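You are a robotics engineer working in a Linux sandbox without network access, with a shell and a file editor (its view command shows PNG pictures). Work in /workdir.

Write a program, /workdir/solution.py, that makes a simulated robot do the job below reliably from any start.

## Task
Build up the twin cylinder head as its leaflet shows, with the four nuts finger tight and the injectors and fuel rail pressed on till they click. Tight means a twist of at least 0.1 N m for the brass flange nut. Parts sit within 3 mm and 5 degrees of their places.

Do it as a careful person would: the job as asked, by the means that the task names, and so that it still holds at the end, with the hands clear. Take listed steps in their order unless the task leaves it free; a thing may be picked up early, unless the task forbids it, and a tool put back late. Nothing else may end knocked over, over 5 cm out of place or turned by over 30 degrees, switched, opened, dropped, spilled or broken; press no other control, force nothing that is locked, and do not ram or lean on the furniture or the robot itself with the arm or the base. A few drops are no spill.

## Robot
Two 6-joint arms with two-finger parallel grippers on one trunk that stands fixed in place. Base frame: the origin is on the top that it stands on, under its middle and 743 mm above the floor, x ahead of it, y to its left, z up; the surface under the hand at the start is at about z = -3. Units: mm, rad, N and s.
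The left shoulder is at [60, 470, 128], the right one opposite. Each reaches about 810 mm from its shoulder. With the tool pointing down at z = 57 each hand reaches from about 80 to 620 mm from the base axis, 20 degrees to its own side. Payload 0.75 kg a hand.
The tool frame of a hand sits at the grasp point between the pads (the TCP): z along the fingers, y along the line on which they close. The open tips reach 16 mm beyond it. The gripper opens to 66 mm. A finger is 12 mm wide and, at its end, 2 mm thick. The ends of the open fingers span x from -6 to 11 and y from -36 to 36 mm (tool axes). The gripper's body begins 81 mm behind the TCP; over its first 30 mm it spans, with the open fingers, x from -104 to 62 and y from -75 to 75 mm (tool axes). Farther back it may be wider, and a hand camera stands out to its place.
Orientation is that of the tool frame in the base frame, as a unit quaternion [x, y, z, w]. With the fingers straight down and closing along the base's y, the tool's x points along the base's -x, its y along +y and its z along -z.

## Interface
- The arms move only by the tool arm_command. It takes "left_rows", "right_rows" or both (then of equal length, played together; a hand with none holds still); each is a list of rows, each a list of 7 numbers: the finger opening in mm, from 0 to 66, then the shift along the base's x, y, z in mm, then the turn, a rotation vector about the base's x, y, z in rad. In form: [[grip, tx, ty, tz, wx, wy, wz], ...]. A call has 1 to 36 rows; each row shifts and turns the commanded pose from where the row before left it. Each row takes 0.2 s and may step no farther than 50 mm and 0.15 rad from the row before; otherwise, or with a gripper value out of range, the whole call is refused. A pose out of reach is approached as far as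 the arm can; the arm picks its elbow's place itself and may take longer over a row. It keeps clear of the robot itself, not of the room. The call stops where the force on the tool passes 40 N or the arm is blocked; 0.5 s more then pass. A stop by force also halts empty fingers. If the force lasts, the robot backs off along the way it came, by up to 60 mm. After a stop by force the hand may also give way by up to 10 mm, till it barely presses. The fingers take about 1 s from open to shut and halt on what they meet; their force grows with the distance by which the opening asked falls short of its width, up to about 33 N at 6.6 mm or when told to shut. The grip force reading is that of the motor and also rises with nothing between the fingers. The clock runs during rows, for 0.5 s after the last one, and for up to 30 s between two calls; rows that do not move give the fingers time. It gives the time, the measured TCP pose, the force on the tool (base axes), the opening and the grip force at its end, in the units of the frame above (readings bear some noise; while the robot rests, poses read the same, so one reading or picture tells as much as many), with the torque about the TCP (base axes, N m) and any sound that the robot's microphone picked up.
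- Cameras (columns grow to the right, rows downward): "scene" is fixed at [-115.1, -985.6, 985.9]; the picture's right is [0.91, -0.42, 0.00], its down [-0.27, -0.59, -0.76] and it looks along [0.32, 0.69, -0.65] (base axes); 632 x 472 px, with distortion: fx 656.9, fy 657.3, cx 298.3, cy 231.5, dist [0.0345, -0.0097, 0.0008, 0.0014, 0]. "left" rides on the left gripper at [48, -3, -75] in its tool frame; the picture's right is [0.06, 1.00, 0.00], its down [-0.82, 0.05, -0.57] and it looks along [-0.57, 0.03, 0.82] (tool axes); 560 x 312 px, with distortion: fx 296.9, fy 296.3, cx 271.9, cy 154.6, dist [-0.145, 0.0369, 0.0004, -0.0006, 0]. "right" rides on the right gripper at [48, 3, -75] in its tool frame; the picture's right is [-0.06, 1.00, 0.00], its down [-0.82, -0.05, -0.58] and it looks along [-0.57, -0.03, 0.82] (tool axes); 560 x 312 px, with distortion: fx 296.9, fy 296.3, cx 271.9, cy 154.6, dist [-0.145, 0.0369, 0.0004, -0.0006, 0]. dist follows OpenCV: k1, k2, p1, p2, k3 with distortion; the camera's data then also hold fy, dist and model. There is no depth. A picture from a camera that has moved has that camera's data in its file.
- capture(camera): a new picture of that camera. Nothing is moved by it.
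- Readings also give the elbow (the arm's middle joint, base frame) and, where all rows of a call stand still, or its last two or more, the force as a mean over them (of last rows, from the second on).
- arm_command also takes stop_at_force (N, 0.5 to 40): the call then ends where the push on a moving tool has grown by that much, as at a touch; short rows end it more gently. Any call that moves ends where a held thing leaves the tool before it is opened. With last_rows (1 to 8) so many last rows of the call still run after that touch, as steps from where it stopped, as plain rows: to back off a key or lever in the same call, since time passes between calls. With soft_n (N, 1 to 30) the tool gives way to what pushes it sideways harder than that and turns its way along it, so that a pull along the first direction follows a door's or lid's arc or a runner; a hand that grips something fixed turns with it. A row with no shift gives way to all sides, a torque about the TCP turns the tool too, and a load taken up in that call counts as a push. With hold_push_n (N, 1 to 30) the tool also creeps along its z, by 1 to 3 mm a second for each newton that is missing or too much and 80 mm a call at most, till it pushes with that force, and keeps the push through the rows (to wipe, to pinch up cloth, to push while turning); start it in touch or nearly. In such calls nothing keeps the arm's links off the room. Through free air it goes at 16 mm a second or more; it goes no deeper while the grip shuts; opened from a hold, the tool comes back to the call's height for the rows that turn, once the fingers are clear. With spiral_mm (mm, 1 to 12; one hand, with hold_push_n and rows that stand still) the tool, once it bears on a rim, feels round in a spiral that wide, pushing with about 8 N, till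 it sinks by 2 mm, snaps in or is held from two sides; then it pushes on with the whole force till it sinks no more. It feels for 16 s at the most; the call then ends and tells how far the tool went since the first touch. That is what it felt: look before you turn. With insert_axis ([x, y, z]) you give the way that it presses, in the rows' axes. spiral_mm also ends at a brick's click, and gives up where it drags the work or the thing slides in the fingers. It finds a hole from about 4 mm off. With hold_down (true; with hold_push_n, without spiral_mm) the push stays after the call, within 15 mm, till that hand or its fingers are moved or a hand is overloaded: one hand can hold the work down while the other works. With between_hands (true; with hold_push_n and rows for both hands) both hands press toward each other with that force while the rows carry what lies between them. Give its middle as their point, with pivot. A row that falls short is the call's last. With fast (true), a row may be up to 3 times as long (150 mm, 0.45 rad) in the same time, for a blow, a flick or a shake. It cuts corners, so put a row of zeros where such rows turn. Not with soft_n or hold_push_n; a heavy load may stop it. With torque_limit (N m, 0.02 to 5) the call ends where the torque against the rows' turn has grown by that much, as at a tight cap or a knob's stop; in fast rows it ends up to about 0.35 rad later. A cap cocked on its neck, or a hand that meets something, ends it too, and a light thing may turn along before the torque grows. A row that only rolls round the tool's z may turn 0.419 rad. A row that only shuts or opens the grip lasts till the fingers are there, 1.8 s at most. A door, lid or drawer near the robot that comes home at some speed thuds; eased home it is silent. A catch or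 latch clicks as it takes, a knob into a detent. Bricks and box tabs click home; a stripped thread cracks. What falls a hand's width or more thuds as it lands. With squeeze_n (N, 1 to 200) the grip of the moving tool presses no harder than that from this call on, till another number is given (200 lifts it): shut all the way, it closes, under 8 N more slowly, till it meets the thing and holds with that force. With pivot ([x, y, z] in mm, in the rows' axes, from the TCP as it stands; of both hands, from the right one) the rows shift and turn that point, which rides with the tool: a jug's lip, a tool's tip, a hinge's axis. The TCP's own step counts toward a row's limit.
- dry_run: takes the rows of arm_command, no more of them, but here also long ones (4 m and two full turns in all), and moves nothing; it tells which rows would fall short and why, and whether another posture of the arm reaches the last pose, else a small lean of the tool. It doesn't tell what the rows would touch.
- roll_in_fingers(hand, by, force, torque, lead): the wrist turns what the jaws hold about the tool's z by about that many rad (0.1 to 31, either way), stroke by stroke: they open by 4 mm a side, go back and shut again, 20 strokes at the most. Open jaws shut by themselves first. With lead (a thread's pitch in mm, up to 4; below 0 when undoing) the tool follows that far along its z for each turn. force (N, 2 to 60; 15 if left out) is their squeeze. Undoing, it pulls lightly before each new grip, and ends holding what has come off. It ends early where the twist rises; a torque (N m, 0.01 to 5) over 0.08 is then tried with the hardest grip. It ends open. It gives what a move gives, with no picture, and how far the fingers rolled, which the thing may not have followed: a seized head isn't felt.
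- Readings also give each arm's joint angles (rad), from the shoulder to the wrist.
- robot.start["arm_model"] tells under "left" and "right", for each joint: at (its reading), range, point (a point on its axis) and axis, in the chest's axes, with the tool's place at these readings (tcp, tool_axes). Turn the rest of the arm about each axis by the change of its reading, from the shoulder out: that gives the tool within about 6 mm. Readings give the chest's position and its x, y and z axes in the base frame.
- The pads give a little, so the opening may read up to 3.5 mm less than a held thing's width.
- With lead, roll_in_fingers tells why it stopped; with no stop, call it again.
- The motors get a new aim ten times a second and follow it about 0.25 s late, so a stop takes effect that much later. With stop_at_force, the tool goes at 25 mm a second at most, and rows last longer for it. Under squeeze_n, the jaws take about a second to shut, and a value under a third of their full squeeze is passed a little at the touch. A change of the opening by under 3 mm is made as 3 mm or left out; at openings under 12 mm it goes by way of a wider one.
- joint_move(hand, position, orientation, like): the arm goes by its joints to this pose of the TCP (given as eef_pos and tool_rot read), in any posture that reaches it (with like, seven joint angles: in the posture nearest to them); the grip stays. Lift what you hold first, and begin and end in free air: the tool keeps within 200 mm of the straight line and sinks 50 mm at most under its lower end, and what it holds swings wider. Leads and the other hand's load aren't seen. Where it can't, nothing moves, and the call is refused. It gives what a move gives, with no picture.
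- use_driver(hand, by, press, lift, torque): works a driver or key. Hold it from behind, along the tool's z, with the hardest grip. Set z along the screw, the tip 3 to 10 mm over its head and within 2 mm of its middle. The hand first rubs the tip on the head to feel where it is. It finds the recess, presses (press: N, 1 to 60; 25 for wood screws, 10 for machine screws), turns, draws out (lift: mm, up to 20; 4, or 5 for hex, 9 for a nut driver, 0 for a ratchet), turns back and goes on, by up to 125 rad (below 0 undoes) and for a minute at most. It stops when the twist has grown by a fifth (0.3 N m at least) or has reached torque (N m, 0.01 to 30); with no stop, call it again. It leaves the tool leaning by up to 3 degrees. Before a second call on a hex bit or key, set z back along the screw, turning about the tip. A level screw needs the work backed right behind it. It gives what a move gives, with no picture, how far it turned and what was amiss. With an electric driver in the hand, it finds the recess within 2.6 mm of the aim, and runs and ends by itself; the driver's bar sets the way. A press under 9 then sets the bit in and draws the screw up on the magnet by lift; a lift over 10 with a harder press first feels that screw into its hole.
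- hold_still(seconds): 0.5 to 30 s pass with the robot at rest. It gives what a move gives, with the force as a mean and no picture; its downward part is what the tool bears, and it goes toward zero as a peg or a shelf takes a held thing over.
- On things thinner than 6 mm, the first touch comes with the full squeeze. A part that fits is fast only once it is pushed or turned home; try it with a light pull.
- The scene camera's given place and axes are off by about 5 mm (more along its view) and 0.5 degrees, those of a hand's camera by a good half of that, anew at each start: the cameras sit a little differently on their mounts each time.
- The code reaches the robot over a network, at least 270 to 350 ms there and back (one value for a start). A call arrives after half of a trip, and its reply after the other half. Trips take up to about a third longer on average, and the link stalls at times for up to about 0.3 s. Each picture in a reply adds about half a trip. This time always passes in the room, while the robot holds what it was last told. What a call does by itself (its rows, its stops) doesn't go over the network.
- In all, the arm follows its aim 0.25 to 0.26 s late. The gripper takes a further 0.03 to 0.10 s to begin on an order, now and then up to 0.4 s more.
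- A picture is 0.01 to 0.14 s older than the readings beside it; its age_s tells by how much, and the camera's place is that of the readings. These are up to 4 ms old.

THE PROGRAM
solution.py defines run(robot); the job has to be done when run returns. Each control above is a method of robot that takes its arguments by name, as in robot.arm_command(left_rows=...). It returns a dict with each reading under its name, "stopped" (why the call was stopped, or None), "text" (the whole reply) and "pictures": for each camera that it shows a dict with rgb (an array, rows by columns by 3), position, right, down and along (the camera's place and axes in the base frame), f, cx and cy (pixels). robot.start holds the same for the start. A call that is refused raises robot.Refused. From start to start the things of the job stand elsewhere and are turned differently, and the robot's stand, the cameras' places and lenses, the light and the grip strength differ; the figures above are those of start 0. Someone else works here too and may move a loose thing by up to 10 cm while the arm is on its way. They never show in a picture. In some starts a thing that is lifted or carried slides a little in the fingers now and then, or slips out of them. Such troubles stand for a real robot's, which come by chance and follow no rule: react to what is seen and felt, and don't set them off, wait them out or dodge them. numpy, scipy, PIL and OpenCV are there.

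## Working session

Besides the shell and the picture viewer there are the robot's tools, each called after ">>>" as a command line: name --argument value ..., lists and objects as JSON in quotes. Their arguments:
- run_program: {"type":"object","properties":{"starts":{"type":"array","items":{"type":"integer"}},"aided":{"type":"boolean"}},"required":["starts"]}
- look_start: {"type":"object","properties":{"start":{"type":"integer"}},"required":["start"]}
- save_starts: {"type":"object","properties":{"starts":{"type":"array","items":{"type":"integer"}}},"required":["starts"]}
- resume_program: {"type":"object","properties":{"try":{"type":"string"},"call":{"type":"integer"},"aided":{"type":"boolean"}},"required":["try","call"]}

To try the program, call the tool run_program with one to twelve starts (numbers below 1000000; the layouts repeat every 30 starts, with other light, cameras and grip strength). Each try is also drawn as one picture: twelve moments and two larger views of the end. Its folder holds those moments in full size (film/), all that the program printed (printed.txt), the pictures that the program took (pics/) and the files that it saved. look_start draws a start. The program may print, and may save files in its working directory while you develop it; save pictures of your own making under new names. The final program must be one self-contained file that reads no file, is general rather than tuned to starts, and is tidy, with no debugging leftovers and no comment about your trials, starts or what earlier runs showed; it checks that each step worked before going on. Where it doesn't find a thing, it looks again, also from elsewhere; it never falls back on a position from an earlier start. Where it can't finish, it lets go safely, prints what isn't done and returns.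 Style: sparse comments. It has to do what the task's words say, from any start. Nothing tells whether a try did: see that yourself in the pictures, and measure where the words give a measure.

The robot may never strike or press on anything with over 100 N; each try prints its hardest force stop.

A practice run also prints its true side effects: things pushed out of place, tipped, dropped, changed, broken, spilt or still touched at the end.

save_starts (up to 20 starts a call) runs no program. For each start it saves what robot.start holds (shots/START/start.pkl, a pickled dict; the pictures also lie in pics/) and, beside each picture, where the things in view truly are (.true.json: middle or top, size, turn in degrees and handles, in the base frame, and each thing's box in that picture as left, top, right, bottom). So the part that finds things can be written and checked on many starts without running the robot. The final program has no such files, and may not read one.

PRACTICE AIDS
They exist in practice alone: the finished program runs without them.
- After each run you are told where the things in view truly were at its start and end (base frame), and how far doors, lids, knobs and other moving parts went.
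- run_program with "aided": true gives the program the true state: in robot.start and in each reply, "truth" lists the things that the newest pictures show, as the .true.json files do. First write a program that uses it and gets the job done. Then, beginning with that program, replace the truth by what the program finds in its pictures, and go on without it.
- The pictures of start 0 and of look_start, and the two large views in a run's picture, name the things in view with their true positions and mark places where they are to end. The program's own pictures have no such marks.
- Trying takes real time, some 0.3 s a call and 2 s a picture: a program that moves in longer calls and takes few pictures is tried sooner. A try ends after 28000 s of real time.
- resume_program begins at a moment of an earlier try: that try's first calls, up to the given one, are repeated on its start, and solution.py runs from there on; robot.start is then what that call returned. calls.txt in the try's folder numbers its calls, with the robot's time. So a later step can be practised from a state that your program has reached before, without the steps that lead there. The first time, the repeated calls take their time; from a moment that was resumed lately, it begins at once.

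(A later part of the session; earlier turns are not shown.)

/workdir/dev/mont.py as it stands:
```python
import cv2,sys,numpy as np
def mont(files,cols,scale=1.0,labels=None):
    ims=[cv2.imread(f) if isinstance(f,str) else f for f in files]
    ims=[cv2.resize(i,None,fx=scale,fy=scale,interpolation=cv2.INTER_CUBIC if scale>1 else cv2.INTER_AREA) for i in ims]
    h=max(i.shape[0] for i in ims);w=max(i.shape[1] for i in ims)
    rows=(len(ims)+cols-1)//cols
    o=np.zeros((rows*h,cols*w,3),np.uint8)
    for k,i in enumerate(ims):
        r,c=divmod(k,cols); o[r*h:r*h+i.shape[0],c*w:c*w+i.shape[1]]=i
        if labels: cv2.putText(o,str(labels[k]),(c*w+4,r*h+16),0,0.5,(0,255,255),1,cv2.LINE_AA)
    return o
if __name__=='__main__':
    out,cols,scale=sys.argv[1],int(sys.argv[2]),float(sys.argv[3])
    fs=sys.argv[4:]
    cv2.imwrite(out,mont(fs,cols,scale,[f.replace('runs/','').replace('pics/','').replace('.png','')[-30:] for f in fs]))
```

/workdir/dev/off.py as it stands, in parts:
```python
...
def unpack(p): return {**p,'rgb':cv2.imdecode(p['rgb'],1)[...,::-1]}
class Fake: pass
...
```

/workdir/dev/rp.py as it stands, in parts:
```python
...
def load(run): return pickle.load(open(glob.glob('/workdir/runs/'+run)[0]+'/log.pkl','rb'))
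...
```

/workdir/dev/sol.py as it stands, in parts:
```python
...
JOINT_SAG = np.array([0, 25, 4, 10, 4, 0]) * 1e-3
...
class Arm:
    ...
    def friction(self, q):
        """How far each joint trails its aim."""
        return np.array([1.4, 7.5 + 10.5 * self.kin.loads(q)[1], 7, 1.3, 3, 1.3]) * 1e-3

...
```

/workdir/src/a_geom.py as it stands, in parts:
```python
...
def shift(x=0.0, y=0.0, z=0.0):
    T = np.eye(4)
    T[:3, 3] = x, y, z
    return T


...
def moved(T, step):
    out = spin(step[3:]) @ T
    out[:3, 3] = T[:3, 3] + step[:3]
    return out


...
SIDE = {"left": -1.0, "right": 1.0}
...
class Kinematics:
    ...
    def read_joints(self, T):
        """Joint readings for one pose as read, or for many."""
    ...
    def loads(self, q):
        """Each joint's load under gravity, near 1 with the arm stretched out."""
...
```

View /workdir/v/a.jpg

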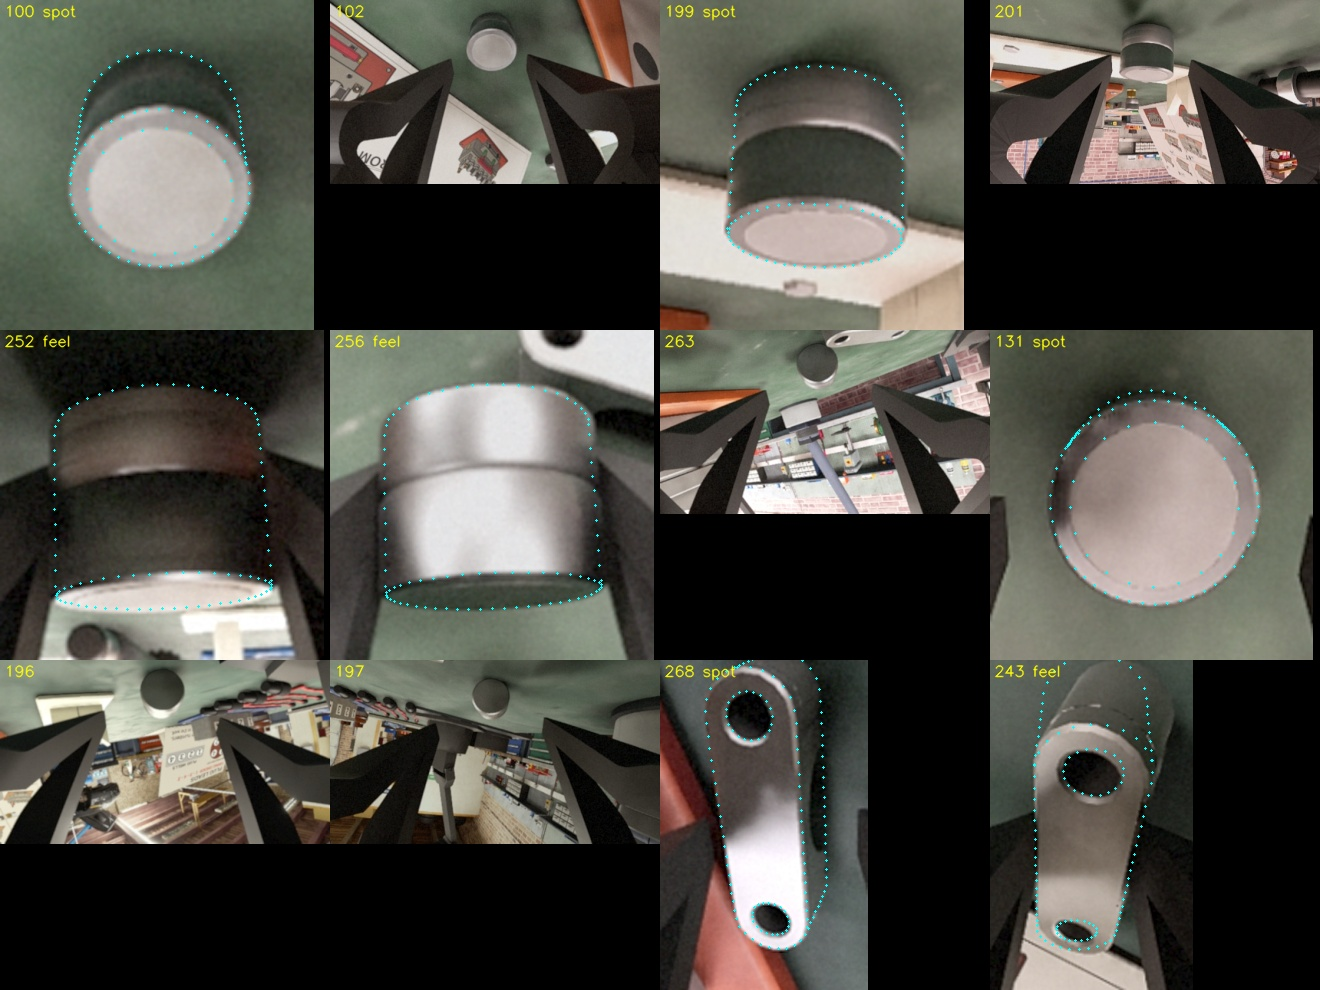

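```bash
cd /workdir ; sed -n 150,185p src/b_pic.py; python3 - <<'EOF'
import sys; sys.path.insert(0,'/workdir/dev')
from rp import *
L=load('019_start2')
for i in list(range(368,380))+[269,270]:
    n,k,r,t=L[i]; h='left' if 'left_rows' in k else 'right'
    rows=np.array(k[h+'_rows']); print(i,len(rows),rows[0,0].round(1),rows[:,1:].sum(0),'|',r[h+'_eef_pos'],r[h+'_joint angles'][6],r[h+'_finger_gap'],r[h+'_force'],r[h+'_moment'],(r['stopped'] or '')[:110])
EOF
python3 dev/rp.py 4 330 019_start2 247 251 285 293 282 266 319 412
```

```text
def evidence(picture, slack):
    """Maps (0 to 255) of edges by their direction, then of the tones."""
    if slack > 1:
        maps = evidence(picture, 1).copy()
        for layer in maps[:WAYS]:
            layer[:] = cv2.blur(cv2.dilate(layer, np.ones((2 * slack - 1,) * 2)), (3, 3)) * picture.clear
        return maps
    level = cv2.blur(picture.grey, (7, 7))[..., None] + 40
    gx, gy = (cv2.Sobel(picture.smooth, -1, i, 1 - i) / 8 / level for i in (1, 0))
    xx, xy, yy = (cv2.transform(a * b, np.ones((1, 3))) for a, b in ((gx, gx), (gx, gy), (gy, gy)))
    strength = np.sqrt(xx + yy) + 1e-6
    crest = ramp(strength / cv2.dilate(strength, np.ones((3, 3))), 0.35, 0.8) * ramp(strength, 0.02, 0.12)
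    cos, sin = (xx - yy) / strength ** 2, 2 * xy / strength ** 2
    maps = [crest * ramp(float(c) * cos + float(s) * sin, 0.3, 0.8) for c, s, _ in ring(1, WAYS)]
    return np.concatenate([(255 * np.array(maps)).astype(np.uint8) * picture.clear, picture.tones])


def finger_tips(pictures):
    """Pixels of the two open fingertips, from pictures with different things behind them."""
    first = pictures[0]
    light = np.log(np.percentile([p.grey for p in pictures], 60, axis=0).astype(np.float32) + 10)
    tips = []
    for side in (1, -1):
        y = side * OPEN / 2
        tip = np.array([TIP_X, y, TIP_Z])
        corners = tip + [[-10.3, side * 0.7, -16], [-5.15, 0, 0], [5.15, 0, 0], [9.3, side * 5.6, -16]]
        uv = first.project(apply(first.tool, corners))
        points = np.vstack([np.linspace(a, b, 12)[1:-1] for a, b in zip(uv, uv[1:])])
        normals = np.repeat(unit(np.diff(uv, axis=0))[:, ::-1] * [1, -1], 10, axis=0)
        normals *= np.sign(((points - uv.mean(0)) * normals).sum(1))[:, None]
        offset = np.zeros(2)
        for span, step, depth in ((26, 1.0, 2.0), (1.5, 0.1, 0.7)):
            tries = offset + grid(*[np.arange(-span, span + step / 2, step)] * 2)
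            at = points + tries[:, None]
            image = light if step == 1.0 else np.exp(light)
            contrast = sample(image, at + depth * normals) - sample(image, at - depth * normals)
368 13 0.0 [ 0.    0.   -1.02  0.34  0.08 -5.22] | [368.0, 134.1, 136.0] -2.649 11.8 [-2.4, 0.3, -0.4] [0.11, 0.1, 0.14] 
369 1 24.4 [0. 0. 0. 0. 0. 0.] | [368.2, 133.9, 136.0] -2.665 24.8 [-1.4, 1.2, -0.4] [0.03, 0.13, 0.05] 
370 13 24.4 [ 0.    0.    0.   -0.34 -0.08  5.22] | [368.4, 134.0, 136.2] 2.553 24.8 [-1.5, 3.2, 0.1] [-0.04, 0.0, -0.01] 
371 1 0.0 [0. 0. 0. 0. 0. 0.] | [367.6, 133.7, 136.1] 2.566 11.9 [-1.7, 0.9, -0.2] [0.1, 0.29, -0.03] 
372 13 0.0 [ 0.    0.   -1.02  0.34  0.08 -5.22] | [367.0, 130.3, 136.1] 2.365 12.0 [0.8, -2.6, -0.6] [-0.1, 0.07, -0.06] stopped in row 3 (left hand): the torque grew by the amount asked; the commanded pose is now the measured one
373 1 24.4 [0. 0. 0. 0. 0. 0.] | [366.9, 132.8, 135.9] 2.384 25.0 [-0.1, 1.2, -1.3] [-0.13, -0.07, 0.03] 
374 1 24.4 [0. 0. 0. 0. 0. 0.] | [366.9, 132.8, 135.9] 2.384 25.0 [0.1, 0.3, -0.5] [-0.13, -0.06, 0.0] 
375 1 24.4 [ 0.52  4.8  17.72 -0.02 -0.02  0.02] | [368.6, 135.4, 143.1] 2.398 25.0 [2.9, -4.3, -0.2] [-0.06, -0.11, -0.03] 
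376 1 24.4 [ -1.    -2.72 -21.97   0.03   0.03  -0.02] | [368.1, 135.3, 138.9] 2.398 25.0 [-0.9, 1.1, 1.5] [0.08, 0.09, 0.01] 
377 1 24.4 [ 2.6  -3.54  2.23 -0.01 -0.01 -0.01] | [368.3, 134.1, 136.2] 2.379 25.0 [-3.5, 3.9, -1.5] [0.0, 0.07, 0.03] 
378 1 0.0 [0. 0. 0. 0. 0. 0.] | [367.4, 132.8, 136.8] 2.379 11.9 [-4.5, 6.1, -0.1] [-0.04, 0.12, 0.06] 
379 35 0.0 [ 0.    0.    0.    0.33  0.05 -5.23] | [357.9, 128.1, 137.1] 1.611 0.0 [1.5, -2.7, 2.2] [0.09, 0.12, -0.01] stopped in row 6 (left hand): the held thing left the tool; the commanded pose is now the measured one
269 1 29.5 [ 1.89  1.61 33.9   0.03 -0.04 -0.  ] | [421.4, -26.7, 38.5] 2.772 30.0 [-0.6, -0.7, -2.3] [0.11, -0.08, -0.06] 
270 5 29.5 [ -3.75   5.89 -20.97   0.01  -0.01  -0.  ] | [419.6, -21.0, 21.8] 2.765 30.0 [7.8, 8.3, -0.1] [-0.11, 0.05, 0.03] 
```

View /workdir/v/a.jpg

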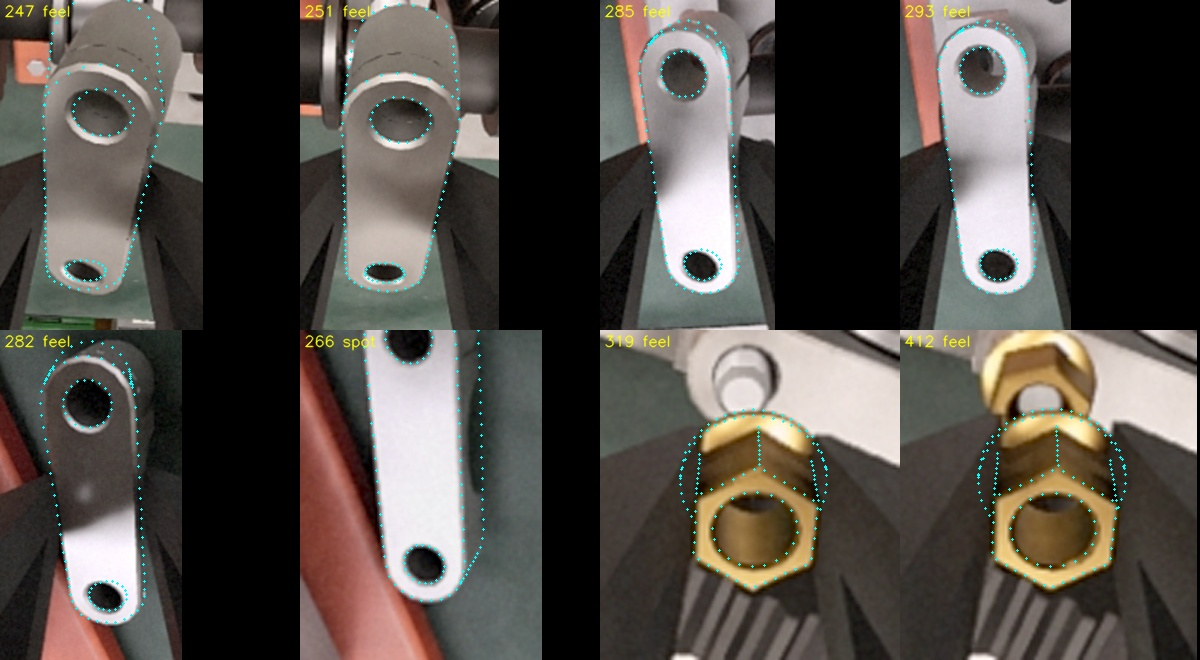

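```bash
cd /workdir && sed -n 60,197p src/a_geom.py
```

```text
    return np.r_[B[:3, 3] - A[:3, 3], Rotation.from_matrix(B[:3, :3] @ A[:3, :3].T).as_rotvec()]


def moved(T, step):
    out = spin(step[3:]) @ T
    out[:3, 3] = T[:3, 3] + step[:3]
    return out


def ring(radius, count, z=0.0):
    a = np.arange(count) * 2 * np.pi / count
    return np.c_[radius * np.cos(a), radius * np.sin(a), np.full(count, z)]


def grid(*axes):
    return np.stack(np.meshgrid(*axes, indexing="ij"), -1).reshape(-1, len(axes)).astype(float)


DOWN = turn(1, np.pi)

# ---------------------------------------------------------------- kinematics

SIDE = {"left": -1.0, "right": 1.0}
UPPER_ARM, ELBOW_OFFSET, FOREARM, HAND = 300.0, 59.55, 300.0, 199.8
JOINT_LOW = np.array([-2.0, -1.3, 0.45, -2.9, 0.25, -3.0])
JOINT_HIGH = np.array([2.0, 1.19, 2.75, 2.9, 2.16, 3.0])
JOINT_MID = np.array([0.8, 0.4, 1.1, 0.0, 1.6, 0.0])
TIP_X, TIP_Z, OPEN = 3.0, 16.0, 66.0


class Kinematics:
    """One arm: the model that its readings follow, and the true one as far as it is calibrated."""

    def __init__(self, hand, chest, mount):
        self.side = SIDE[hand]
        self.shoulder = np.array([60.0, -470.0 * self.side, chest[2]])
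        self.mount = mount
        self.mat = np.float32([95, 105, 90])  # the mat's colour to this arm's camera
        x, y, z = self.shoulder
        # kind (shift, turn, joint), axis, nominal value or joint number, spread of its error
        self.chain = [
            ("s", 0, x, 1.0), ("s", 1, y, 1.0), ("s", 2, z, 1.0), ("t", 0, 0, .004), ("t", 1, 0, .004),
            ("j", 2, 0, .04), ("t", 0, 0, .004),
            ("j", 1, 1, .015), ("s", 0, ELBOW_OFFSET, 0.5), ("s", 1, 0, 0.5), ("s", 2, UPPER_ARM, 0.7),
            ("t", 0, 0, .003), ("t", 2, 0, .003),
            ("j", 1, 2, .015), ("t", 0, 0, .003), ("s", 2, FOREARM, 0.7),
            ("j", 2, 3, .04), ("t", 0, 0, .004),
            ("j", 1, 4, .04), ("t", 0, 0, .005), ("s", 0, 0, 0.3), ("s", 1, 0, 0.3), ("s", 2, HAND, 1.0),
            ("j", 2, 5, .04)]
        self.tool_at = len(self.chain)
        self.chain += [("s", a, 0, 2.0) for a in range(3)] + [("t", a, 0, .004) for a in range(3)]
        # After the chain's errors come each joint's gain error and its sag under gravity.
        self.spread = np.r_[[c[3] for c in self.chain], [.004] * 6, [1e-5, .006, .005, .001, .0015, 1e-5]]
        self.error = np.zeros(len(self.spread))
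        self.joint_rows = [i for i, c in enumerate(self.chain) if c[0] == "j"]

    def frames(self, q):
        """Elbow, wrist and tool as the readings have them."""
        s = self.side
        elbow = shift(*self.shoulder) @ turn(2, s * q[0]) @ turn(1, q[1]) @ shift(ELBOW_OFFSET, 0, UPPER_ARM)
        wrist = elbow @ turn(1, q[2]) @ shift(z=FOREARM)
        return elbow, wrist, wrist @ turn(2, s * q[3]) @ turn(1, q[4]) @ turn(2, s * q[5]) @ shift(z=HAND)

    def read_pose(self, q):
        return self.frames(q)[2]

    def read_joints(self, T):
        """Joint readings for one pose as read, or for many."""
        x, y, z = np.moveaxis(T[..., :3, 3] - HAND * T[..., :3, 2] - self.shoulder, -1, 0)
        upper, crank = np.hypot(ELBOW_OFFSET, UPPER_ARM), np.arctan2(ELBOW_OFFSET, UPPER_ARM)
        c = np.clip((x * x + y * y + z * z - upper ** 2 - FOREARM ** 2) / (2 * upper * FOREARM), -0.84, 0.97)
        bend, heading = np.arccos(c), np.arctan2(y, x)
        lift = np.arctan2(np.hypot(x, y), z) - np.arctan2(FOREARM * np.sin(bend), upper + FOREARM * c)
        M = Rotation.from_euler("zy", -np.stack([heading, lift + bend], -1)).as_matrix() @ T[..., :3, :3]
        s = self.side
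        return np.stack([s * heading, lift - crank, bend + crank, s * np.arctan2(M[..., 1, 2], M[..., 0, 2]),
                         np.arccos(np.clip(M[..., 2, 2], -1, 1)), s * np.arctan2(M[..., 2, 1], -M[..., 2, 0])], -1)

    def strain(self, T):
        """How awkward each of these true poses is; infinite where it is out of reach."""
        q = self.read_joints(T) - self.error[self.joint_rows]
        room = (np.minimum(q - JOINT_LOW, JOINT_HIGH - q) / [0.3, 0.1, 0.3, 1.2, 0.3, 0.3]).min(-1)
        return np.where(room > 0.1, 3 * np.maximum(1 - room, 0) ** 2, np.inf)

    def loads(self, q):
        """Each joint's load under gravity, near 1 with the arm stretched out."""
        elbow, wrist, tool = self.frames(np.r_[0, q[1:]])
        e, w = elbow[0, 3] - self.shoulder[0], wrist[0, 3] - self.shoulder[0]
        g = w + 100 * tool[0, 2]
        pull = np.array([-tool[1, 2], tool[0, 2], 0])
        return np.array([0, (g + .6 * w + .9 * e) / 900, (g + .6 * w - 1.6 * e) / 480, self.side * wrist[:3, 2] @ pull,
                         (wrist @ turn(2, self.side * q[3]))[:3, 1] @ pull, 0])

    def true_poses(self, q, twists=False):
        """True tool and camera; on request also how the camera moves with each error."""
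        n, load = len(self.chain), self.loads(q)
        true_q = q + self.error[n:n + 6] * (q - JOINT_MID) + self.error[n + 6:] * load
        T, ways, origins = np.eye(4), np.zeros((n, 3)), np.zeros((n, 3))
        for i, (kind, axis, value, _) in enumerate(self.chain):
            if i == self.tool_at:
                tool, T = T, T @ shift(*self.mount[:3, 3])
            sign = self.side if kind == "j" and axis == 2 else 1.0
            amount = sign * ((true_q[value] if kind == "j" else value) + self.error[i])
            ways[i], origins[i] = sign * T[:3, axis], T[:3, 3]
            T = shift(*(amount * ways[i])) @ T if kind == "s" else T @ turn(axis, amount)
        camera = T @ shift(*-self.mount[:3, 3]) @ self.mount
        if not twists:
            return tool, camera
        slides = np.array([[c[0] == "s"] for c in self.chain])
        tw = np.where(slides, np.c_[ways, 0 * ways], np.c_[np.cross(origins, ways), ways])
        joints = tw[self.joint_rows]
        return tool, camera, np.vstack([tw, joints * (q - JOINT_MID)[:, None], joints * load[:, None]])

    def true_pose(self, q):
        return self.true_poses(q)[0]

    def solve(self, T, rounds=4):
        """Joint readings at which the tool truly has pose T, or comes near it."""
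        aim = T
        for _ in range(rounds):
            q = self.read_joints(aim)
            aim = T @ inv(self.true_pose(q)) @ self.read_pose(q)
        return np.clip(self.read_joints(aim), JOINT_LOW, JOINT_HIGH)

    def raised(self, q, height, reach):
        """The same posture with the tool at least so high and the wrist no farther out than reach."""
        _, wrist, tool = self.frames(q)
        rise = max(height - tool[2, 3], 0)
        x, y, z = wrist[:3, 3] - self.shoulder
        inward = max(1 - min(reach, np.sqrt(max(594 ** 2 - (z + rise) ** 2, 0))) / np.hypot(x, y), 0)
        change = self.read_joints(shift(-inward * x, -inward * y, rise) @ tool) - q
        return np.clip(q + (change + np.pi) % (2 * np.pi) - np.pi, JOINT_LOW, JOINT_HIGH)

    def jacobian(self, q):
        here = self.read_pose(q)
        return np.array([between(here, self.read_pose(q + 1e-5 * e)) for e in np.eye(6)]).T / 1e-5
```

```bash
cd /workdir && cat > dev/lagj.py <<'EOF'
# joint-space lag (command - measured, mrad) for calls of a run
import sys; sys.path.insert(0,'/workdir/dev')
from rp import *
from off import unpack,Fake
L=load(sys.argv[1]); lo,hi=int(sys.argv[2]),int(sys.argv[3])
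r=Fake(); r.start=dict(L[0][2]); r.start['pictures']={c:unpack(p) for c,p in r.start['pictures'].items()}
arms={h:Arm(r,h) for h in SIDE}
def meas(r,h):
    T=shift(*r[h+'_eef_pos']); T[:3,:3]=Rotation.from_quat(r[h+'_tool_rot']).as_matrix(); return T
cmd={h:meas(L[0][2],h) for h in SIDE}
for i,(n,k,rep,t) in enumerate(L):
    for h in SIDE:
        if h+'_rows' in k:
            for row in k[h+'_rows']: cmd[h]=moved(cmd[h],np.array(row[1:]))
            if rep['stopped']: cmd[h]=meas(rep,h)
            if lo<=i<=hi:
                kin=arms[h].kin; q=np.delete(rep[h+'_joint angles'],2)
                print(i,h[0],'q',(q*1e3).round().astype(int),'cmd-q',((kin.read_joints(cmd[h])-q)*1e3).round().astype(int),'sag',(-JOINT_SAG*kin.loads(q)*1e3).round().astype(int),'fr2',int(arms[h].friction(q)[1]*1e3),'STOP' if rep['stopped'] else '')
EOF
python3 dev/lagj.py 019_start2 366 384
```

```text
366 l q [ 857  346 1405  -59 1377 2567] cmd-q [-13   2 -16  20  -2 -17] sag [  0 -24  -4  -1   0   0] fr2 17 
367 l q [ 857  346 1405  -59 1377 2567] cmd-q [-13   2 -16  20  -2 -17] sag [  0 -24  -4  -1   0   0] fr2 17 
368 l q [  853   347  1405   -59  1377 -2649] cmd-q [ -5 -10   5  11 -30 -31] sag [  0 -24  -4  -1   0   0] fr2 17 
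369 l q [  853   347  1405   -59  1375 -2665] cmd-q [ -5 -10   5  11 -28 -15] sag [  0 -24  -4  -1   0   0] fr2 17 
370 l q [ 853  347 1405  -59 1375 2553] cmd-q [ -9   2 -14  20  -4  -3] sag [  0 -24  -4  -1   0   0] fr2 17 
371 l q [ 855  347 1405  -58 1377 2566] cmd-q [-11   2 -14  19  -6 -16] sag [  0 -24  -4  -1   0   0] fr2 17 
372 l q [ 859  347 1405  -54 1365 2365] cmd-q [0 0 1 0 0 2] sag [  0 -24  -4  -1   0   0] fr2 17 STOP
373 l q [ 855  347 1405  -54 1375 2384] cmd-q [  4   0   1   0 -10 -17] sag [  0 -24  -4  -1   0   0] fr2 17 
374 l q [ 855  347 1405  -54 1375 2384] cmd-q [  4   0   1   0 -10 -17] sag [  0 -24  -4  -1   0   0] fr2 17 
375 l q [ 850  332 1405  -56 1379 2398] cmd-q [  1 -28   7   2  -9 -16] sag [  0 -24  -4  -1   0   0] fr2 17 
376 l q [ 852  339 1410  -56 1375 2398] cmd-q [  5  13   2   3  -8 -31] sag [  0 -24  -4  -1   0   0] fr2 17 
377 l q [ 852  347 1405  -56 1377 2379] cmd-q [  5  11  -9   4 -11 -26] sag [  0 -24  -4  -1   0   0] fr2 17 
378 l q [ 855  349 1401  -56 1381 2379] cmd-q [  2   9  -5   4 -15 -26] sag [  0 -24  -4  -1   0   0] fr2 17 
379 l q [ 871  349 1400  -40 1395 1611] cmd-q [ 1 -1  0 -1 -1  1] sag [  0 -24  -4   0   0   0] fr2 17 STOP
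380 l q [ 871  349 1400  -40 1396 1611] cmd-q [  1 -25  -4  -2  -2   1] sag [  0 -24  -4   0   0   0] fr2 17 
381 l q [ 871  347 1400  -40 1393 1611] cmd-q [  1 -23  -4  -2   1   1] sag [  0 -24  -4   0   0   0] fr2 17 
382 l q [ 871  321 1337  -40 1463 1611] cmd-q [  1 -28  -4  -2   0   1] sag [  0 -24  -4   0   0   0] fr2 17 
383 l q [ 873  311 1241  -40 1569 1609] cmd-q [ -1 -28  -5  -2   0   3] sag [  0 -24  -4   0   0   0] fr2 17 
384 l q [ 848  354 1096  -38 1703 -471] cmd-q [  6 -21  43 -20 -46  -1] sag [  0 -24  -4   0   0   0] fr2 17 
```

```bash
cd /workdir && python3 dev/lagj.py 019_start2 264 281; python3 - <<'EOF'
import sys; sys.path.insert(0,'/workdir/dev')
from rp import *
L=load('019_start2')
for i in [267,269,270]:
    n,k,r,t=L[i]; print(i,np.array(k['right_rows'])[:,1:4].round(1).tolist(),r['right_eef_pos'])
for i in 266,268: print(L[i][3]['tool'][:3], L[i][3]['pose'][:3,3])
EOF
```

```text
264 l q [ 206 -333 1590  -45 1695   45] cmd-q [ 13 -17   5 -19  -4  21] sag [  0 -10  -4   0  -1   0] fr2 11 
265 r q [ 768 1000  494  304 1712 2789] cmd-q [ -4   1  14  19 -39 -17] sag [  0 -33  -4   3   0   0] fr2 21 
267 r q [ 784 1004  644  300 1571 2766] cmd-q [ -2   0  -8  19 -16 -12] sag [  0 -33  -4   3   0   0] fr2 21 
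269 r q [ 785  983  641  297 1587 2772] cmd-q [ -3 -43   4  21 -28 -13] sag [  0 -33  -4   3   0   0] fr2 21 
270 r q [ 794  984  691  295 1515 2765] cmd-q [ -2 -44  26  29 -40 -21] sag [  0 -33  -4   3   0   0] fr2 21 
271 r q [ 794  984  689  295 1511 2759] cmd-q [ -4 -20  -5  22 -24  -9] sag [  0 -33  -4   3   0   0] fr2 21 
272 r q [ 794  983  675  295 1518 2759] cmd-q [ -4 -19   9  22 -31  -9] sag [  0 -33  -4   3   0   0] fr2 21 
273 r q [ 787  991  565  293 1600 2766] cmd-q [ -8  -3  18  24 -33  -9] sag [  0 -33  -4   3   0   0] fr2 21 
274 r q [ 771 1002  424  293 1723 2791] cmd-q [ -7 -64  76  25 -59 -22] sag [  0 -33  -4   3   0   0] fr2 21 
275 r q [ 768 1012  504  302 1700 2784] cmd-q [ -6   4   7  22 -36 -10] sag [  0 -33  -4   3   0   0] fr2 21 
277 r q [ 784 1002  623  298 1585 2773] cmd-q [ -2 -46  26  24 -38 -15] sag [  0 -33  -4   3   0   0] fr2 21 
279 r q [ 785  991  635  298 1585 2773] cmd-q [ -2 -49  31  24 -45 -20] sag [  0 -33  -4   3   0   0] fr2 21 
280 r q [ 796  984  714  300 1506 2759] cmd-q [ -3 -43  18  26 -34 -19] sag [  0 -33  -4   3   0   0] fr2 21 
281 r q [ 796  983  714  300 1504 2754] cmd-q [ -3 -42  18  26 -32 -14] sag [  0 -33  -4   3   0   0] fr2 21 
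267 [[-0.7, -0.6, 20.6], [-1.8, 2.8, -12.1], [-1.8, 2.8, -12.1], [-4.1, 0.6, -36.5], [0.0, 0.0, 0.0]] [421.6, -26.4, 25.2]
269 [[1.9, 1.6, 33.9]] [421.4, -26.7, 38.5]
270 [[0.4, 1.0, 0.2], [-1.2, 1.4, -7.3], [-1.7, 1.9, -7.1], [-1.2, 1.5, -6.8], [0.0, 0.0, 0.0]] [419.6, -21.0, 21.8]
[[  0.41   0.87  -0.27 425.89]
 [  0.91  -0.39   0.12 -42.63]
 [ -0.    -0.3   -0.96  71.2 ]] [411.91 -29.23  -9.92]
[[  0.41   0.87  -0.28 418.51]
 [  0.91  -0.39   0.11 -38.31]
 [ -0.02  -0.3   -0.95  23.65]] [411.55 -30.53  -9.92]
```

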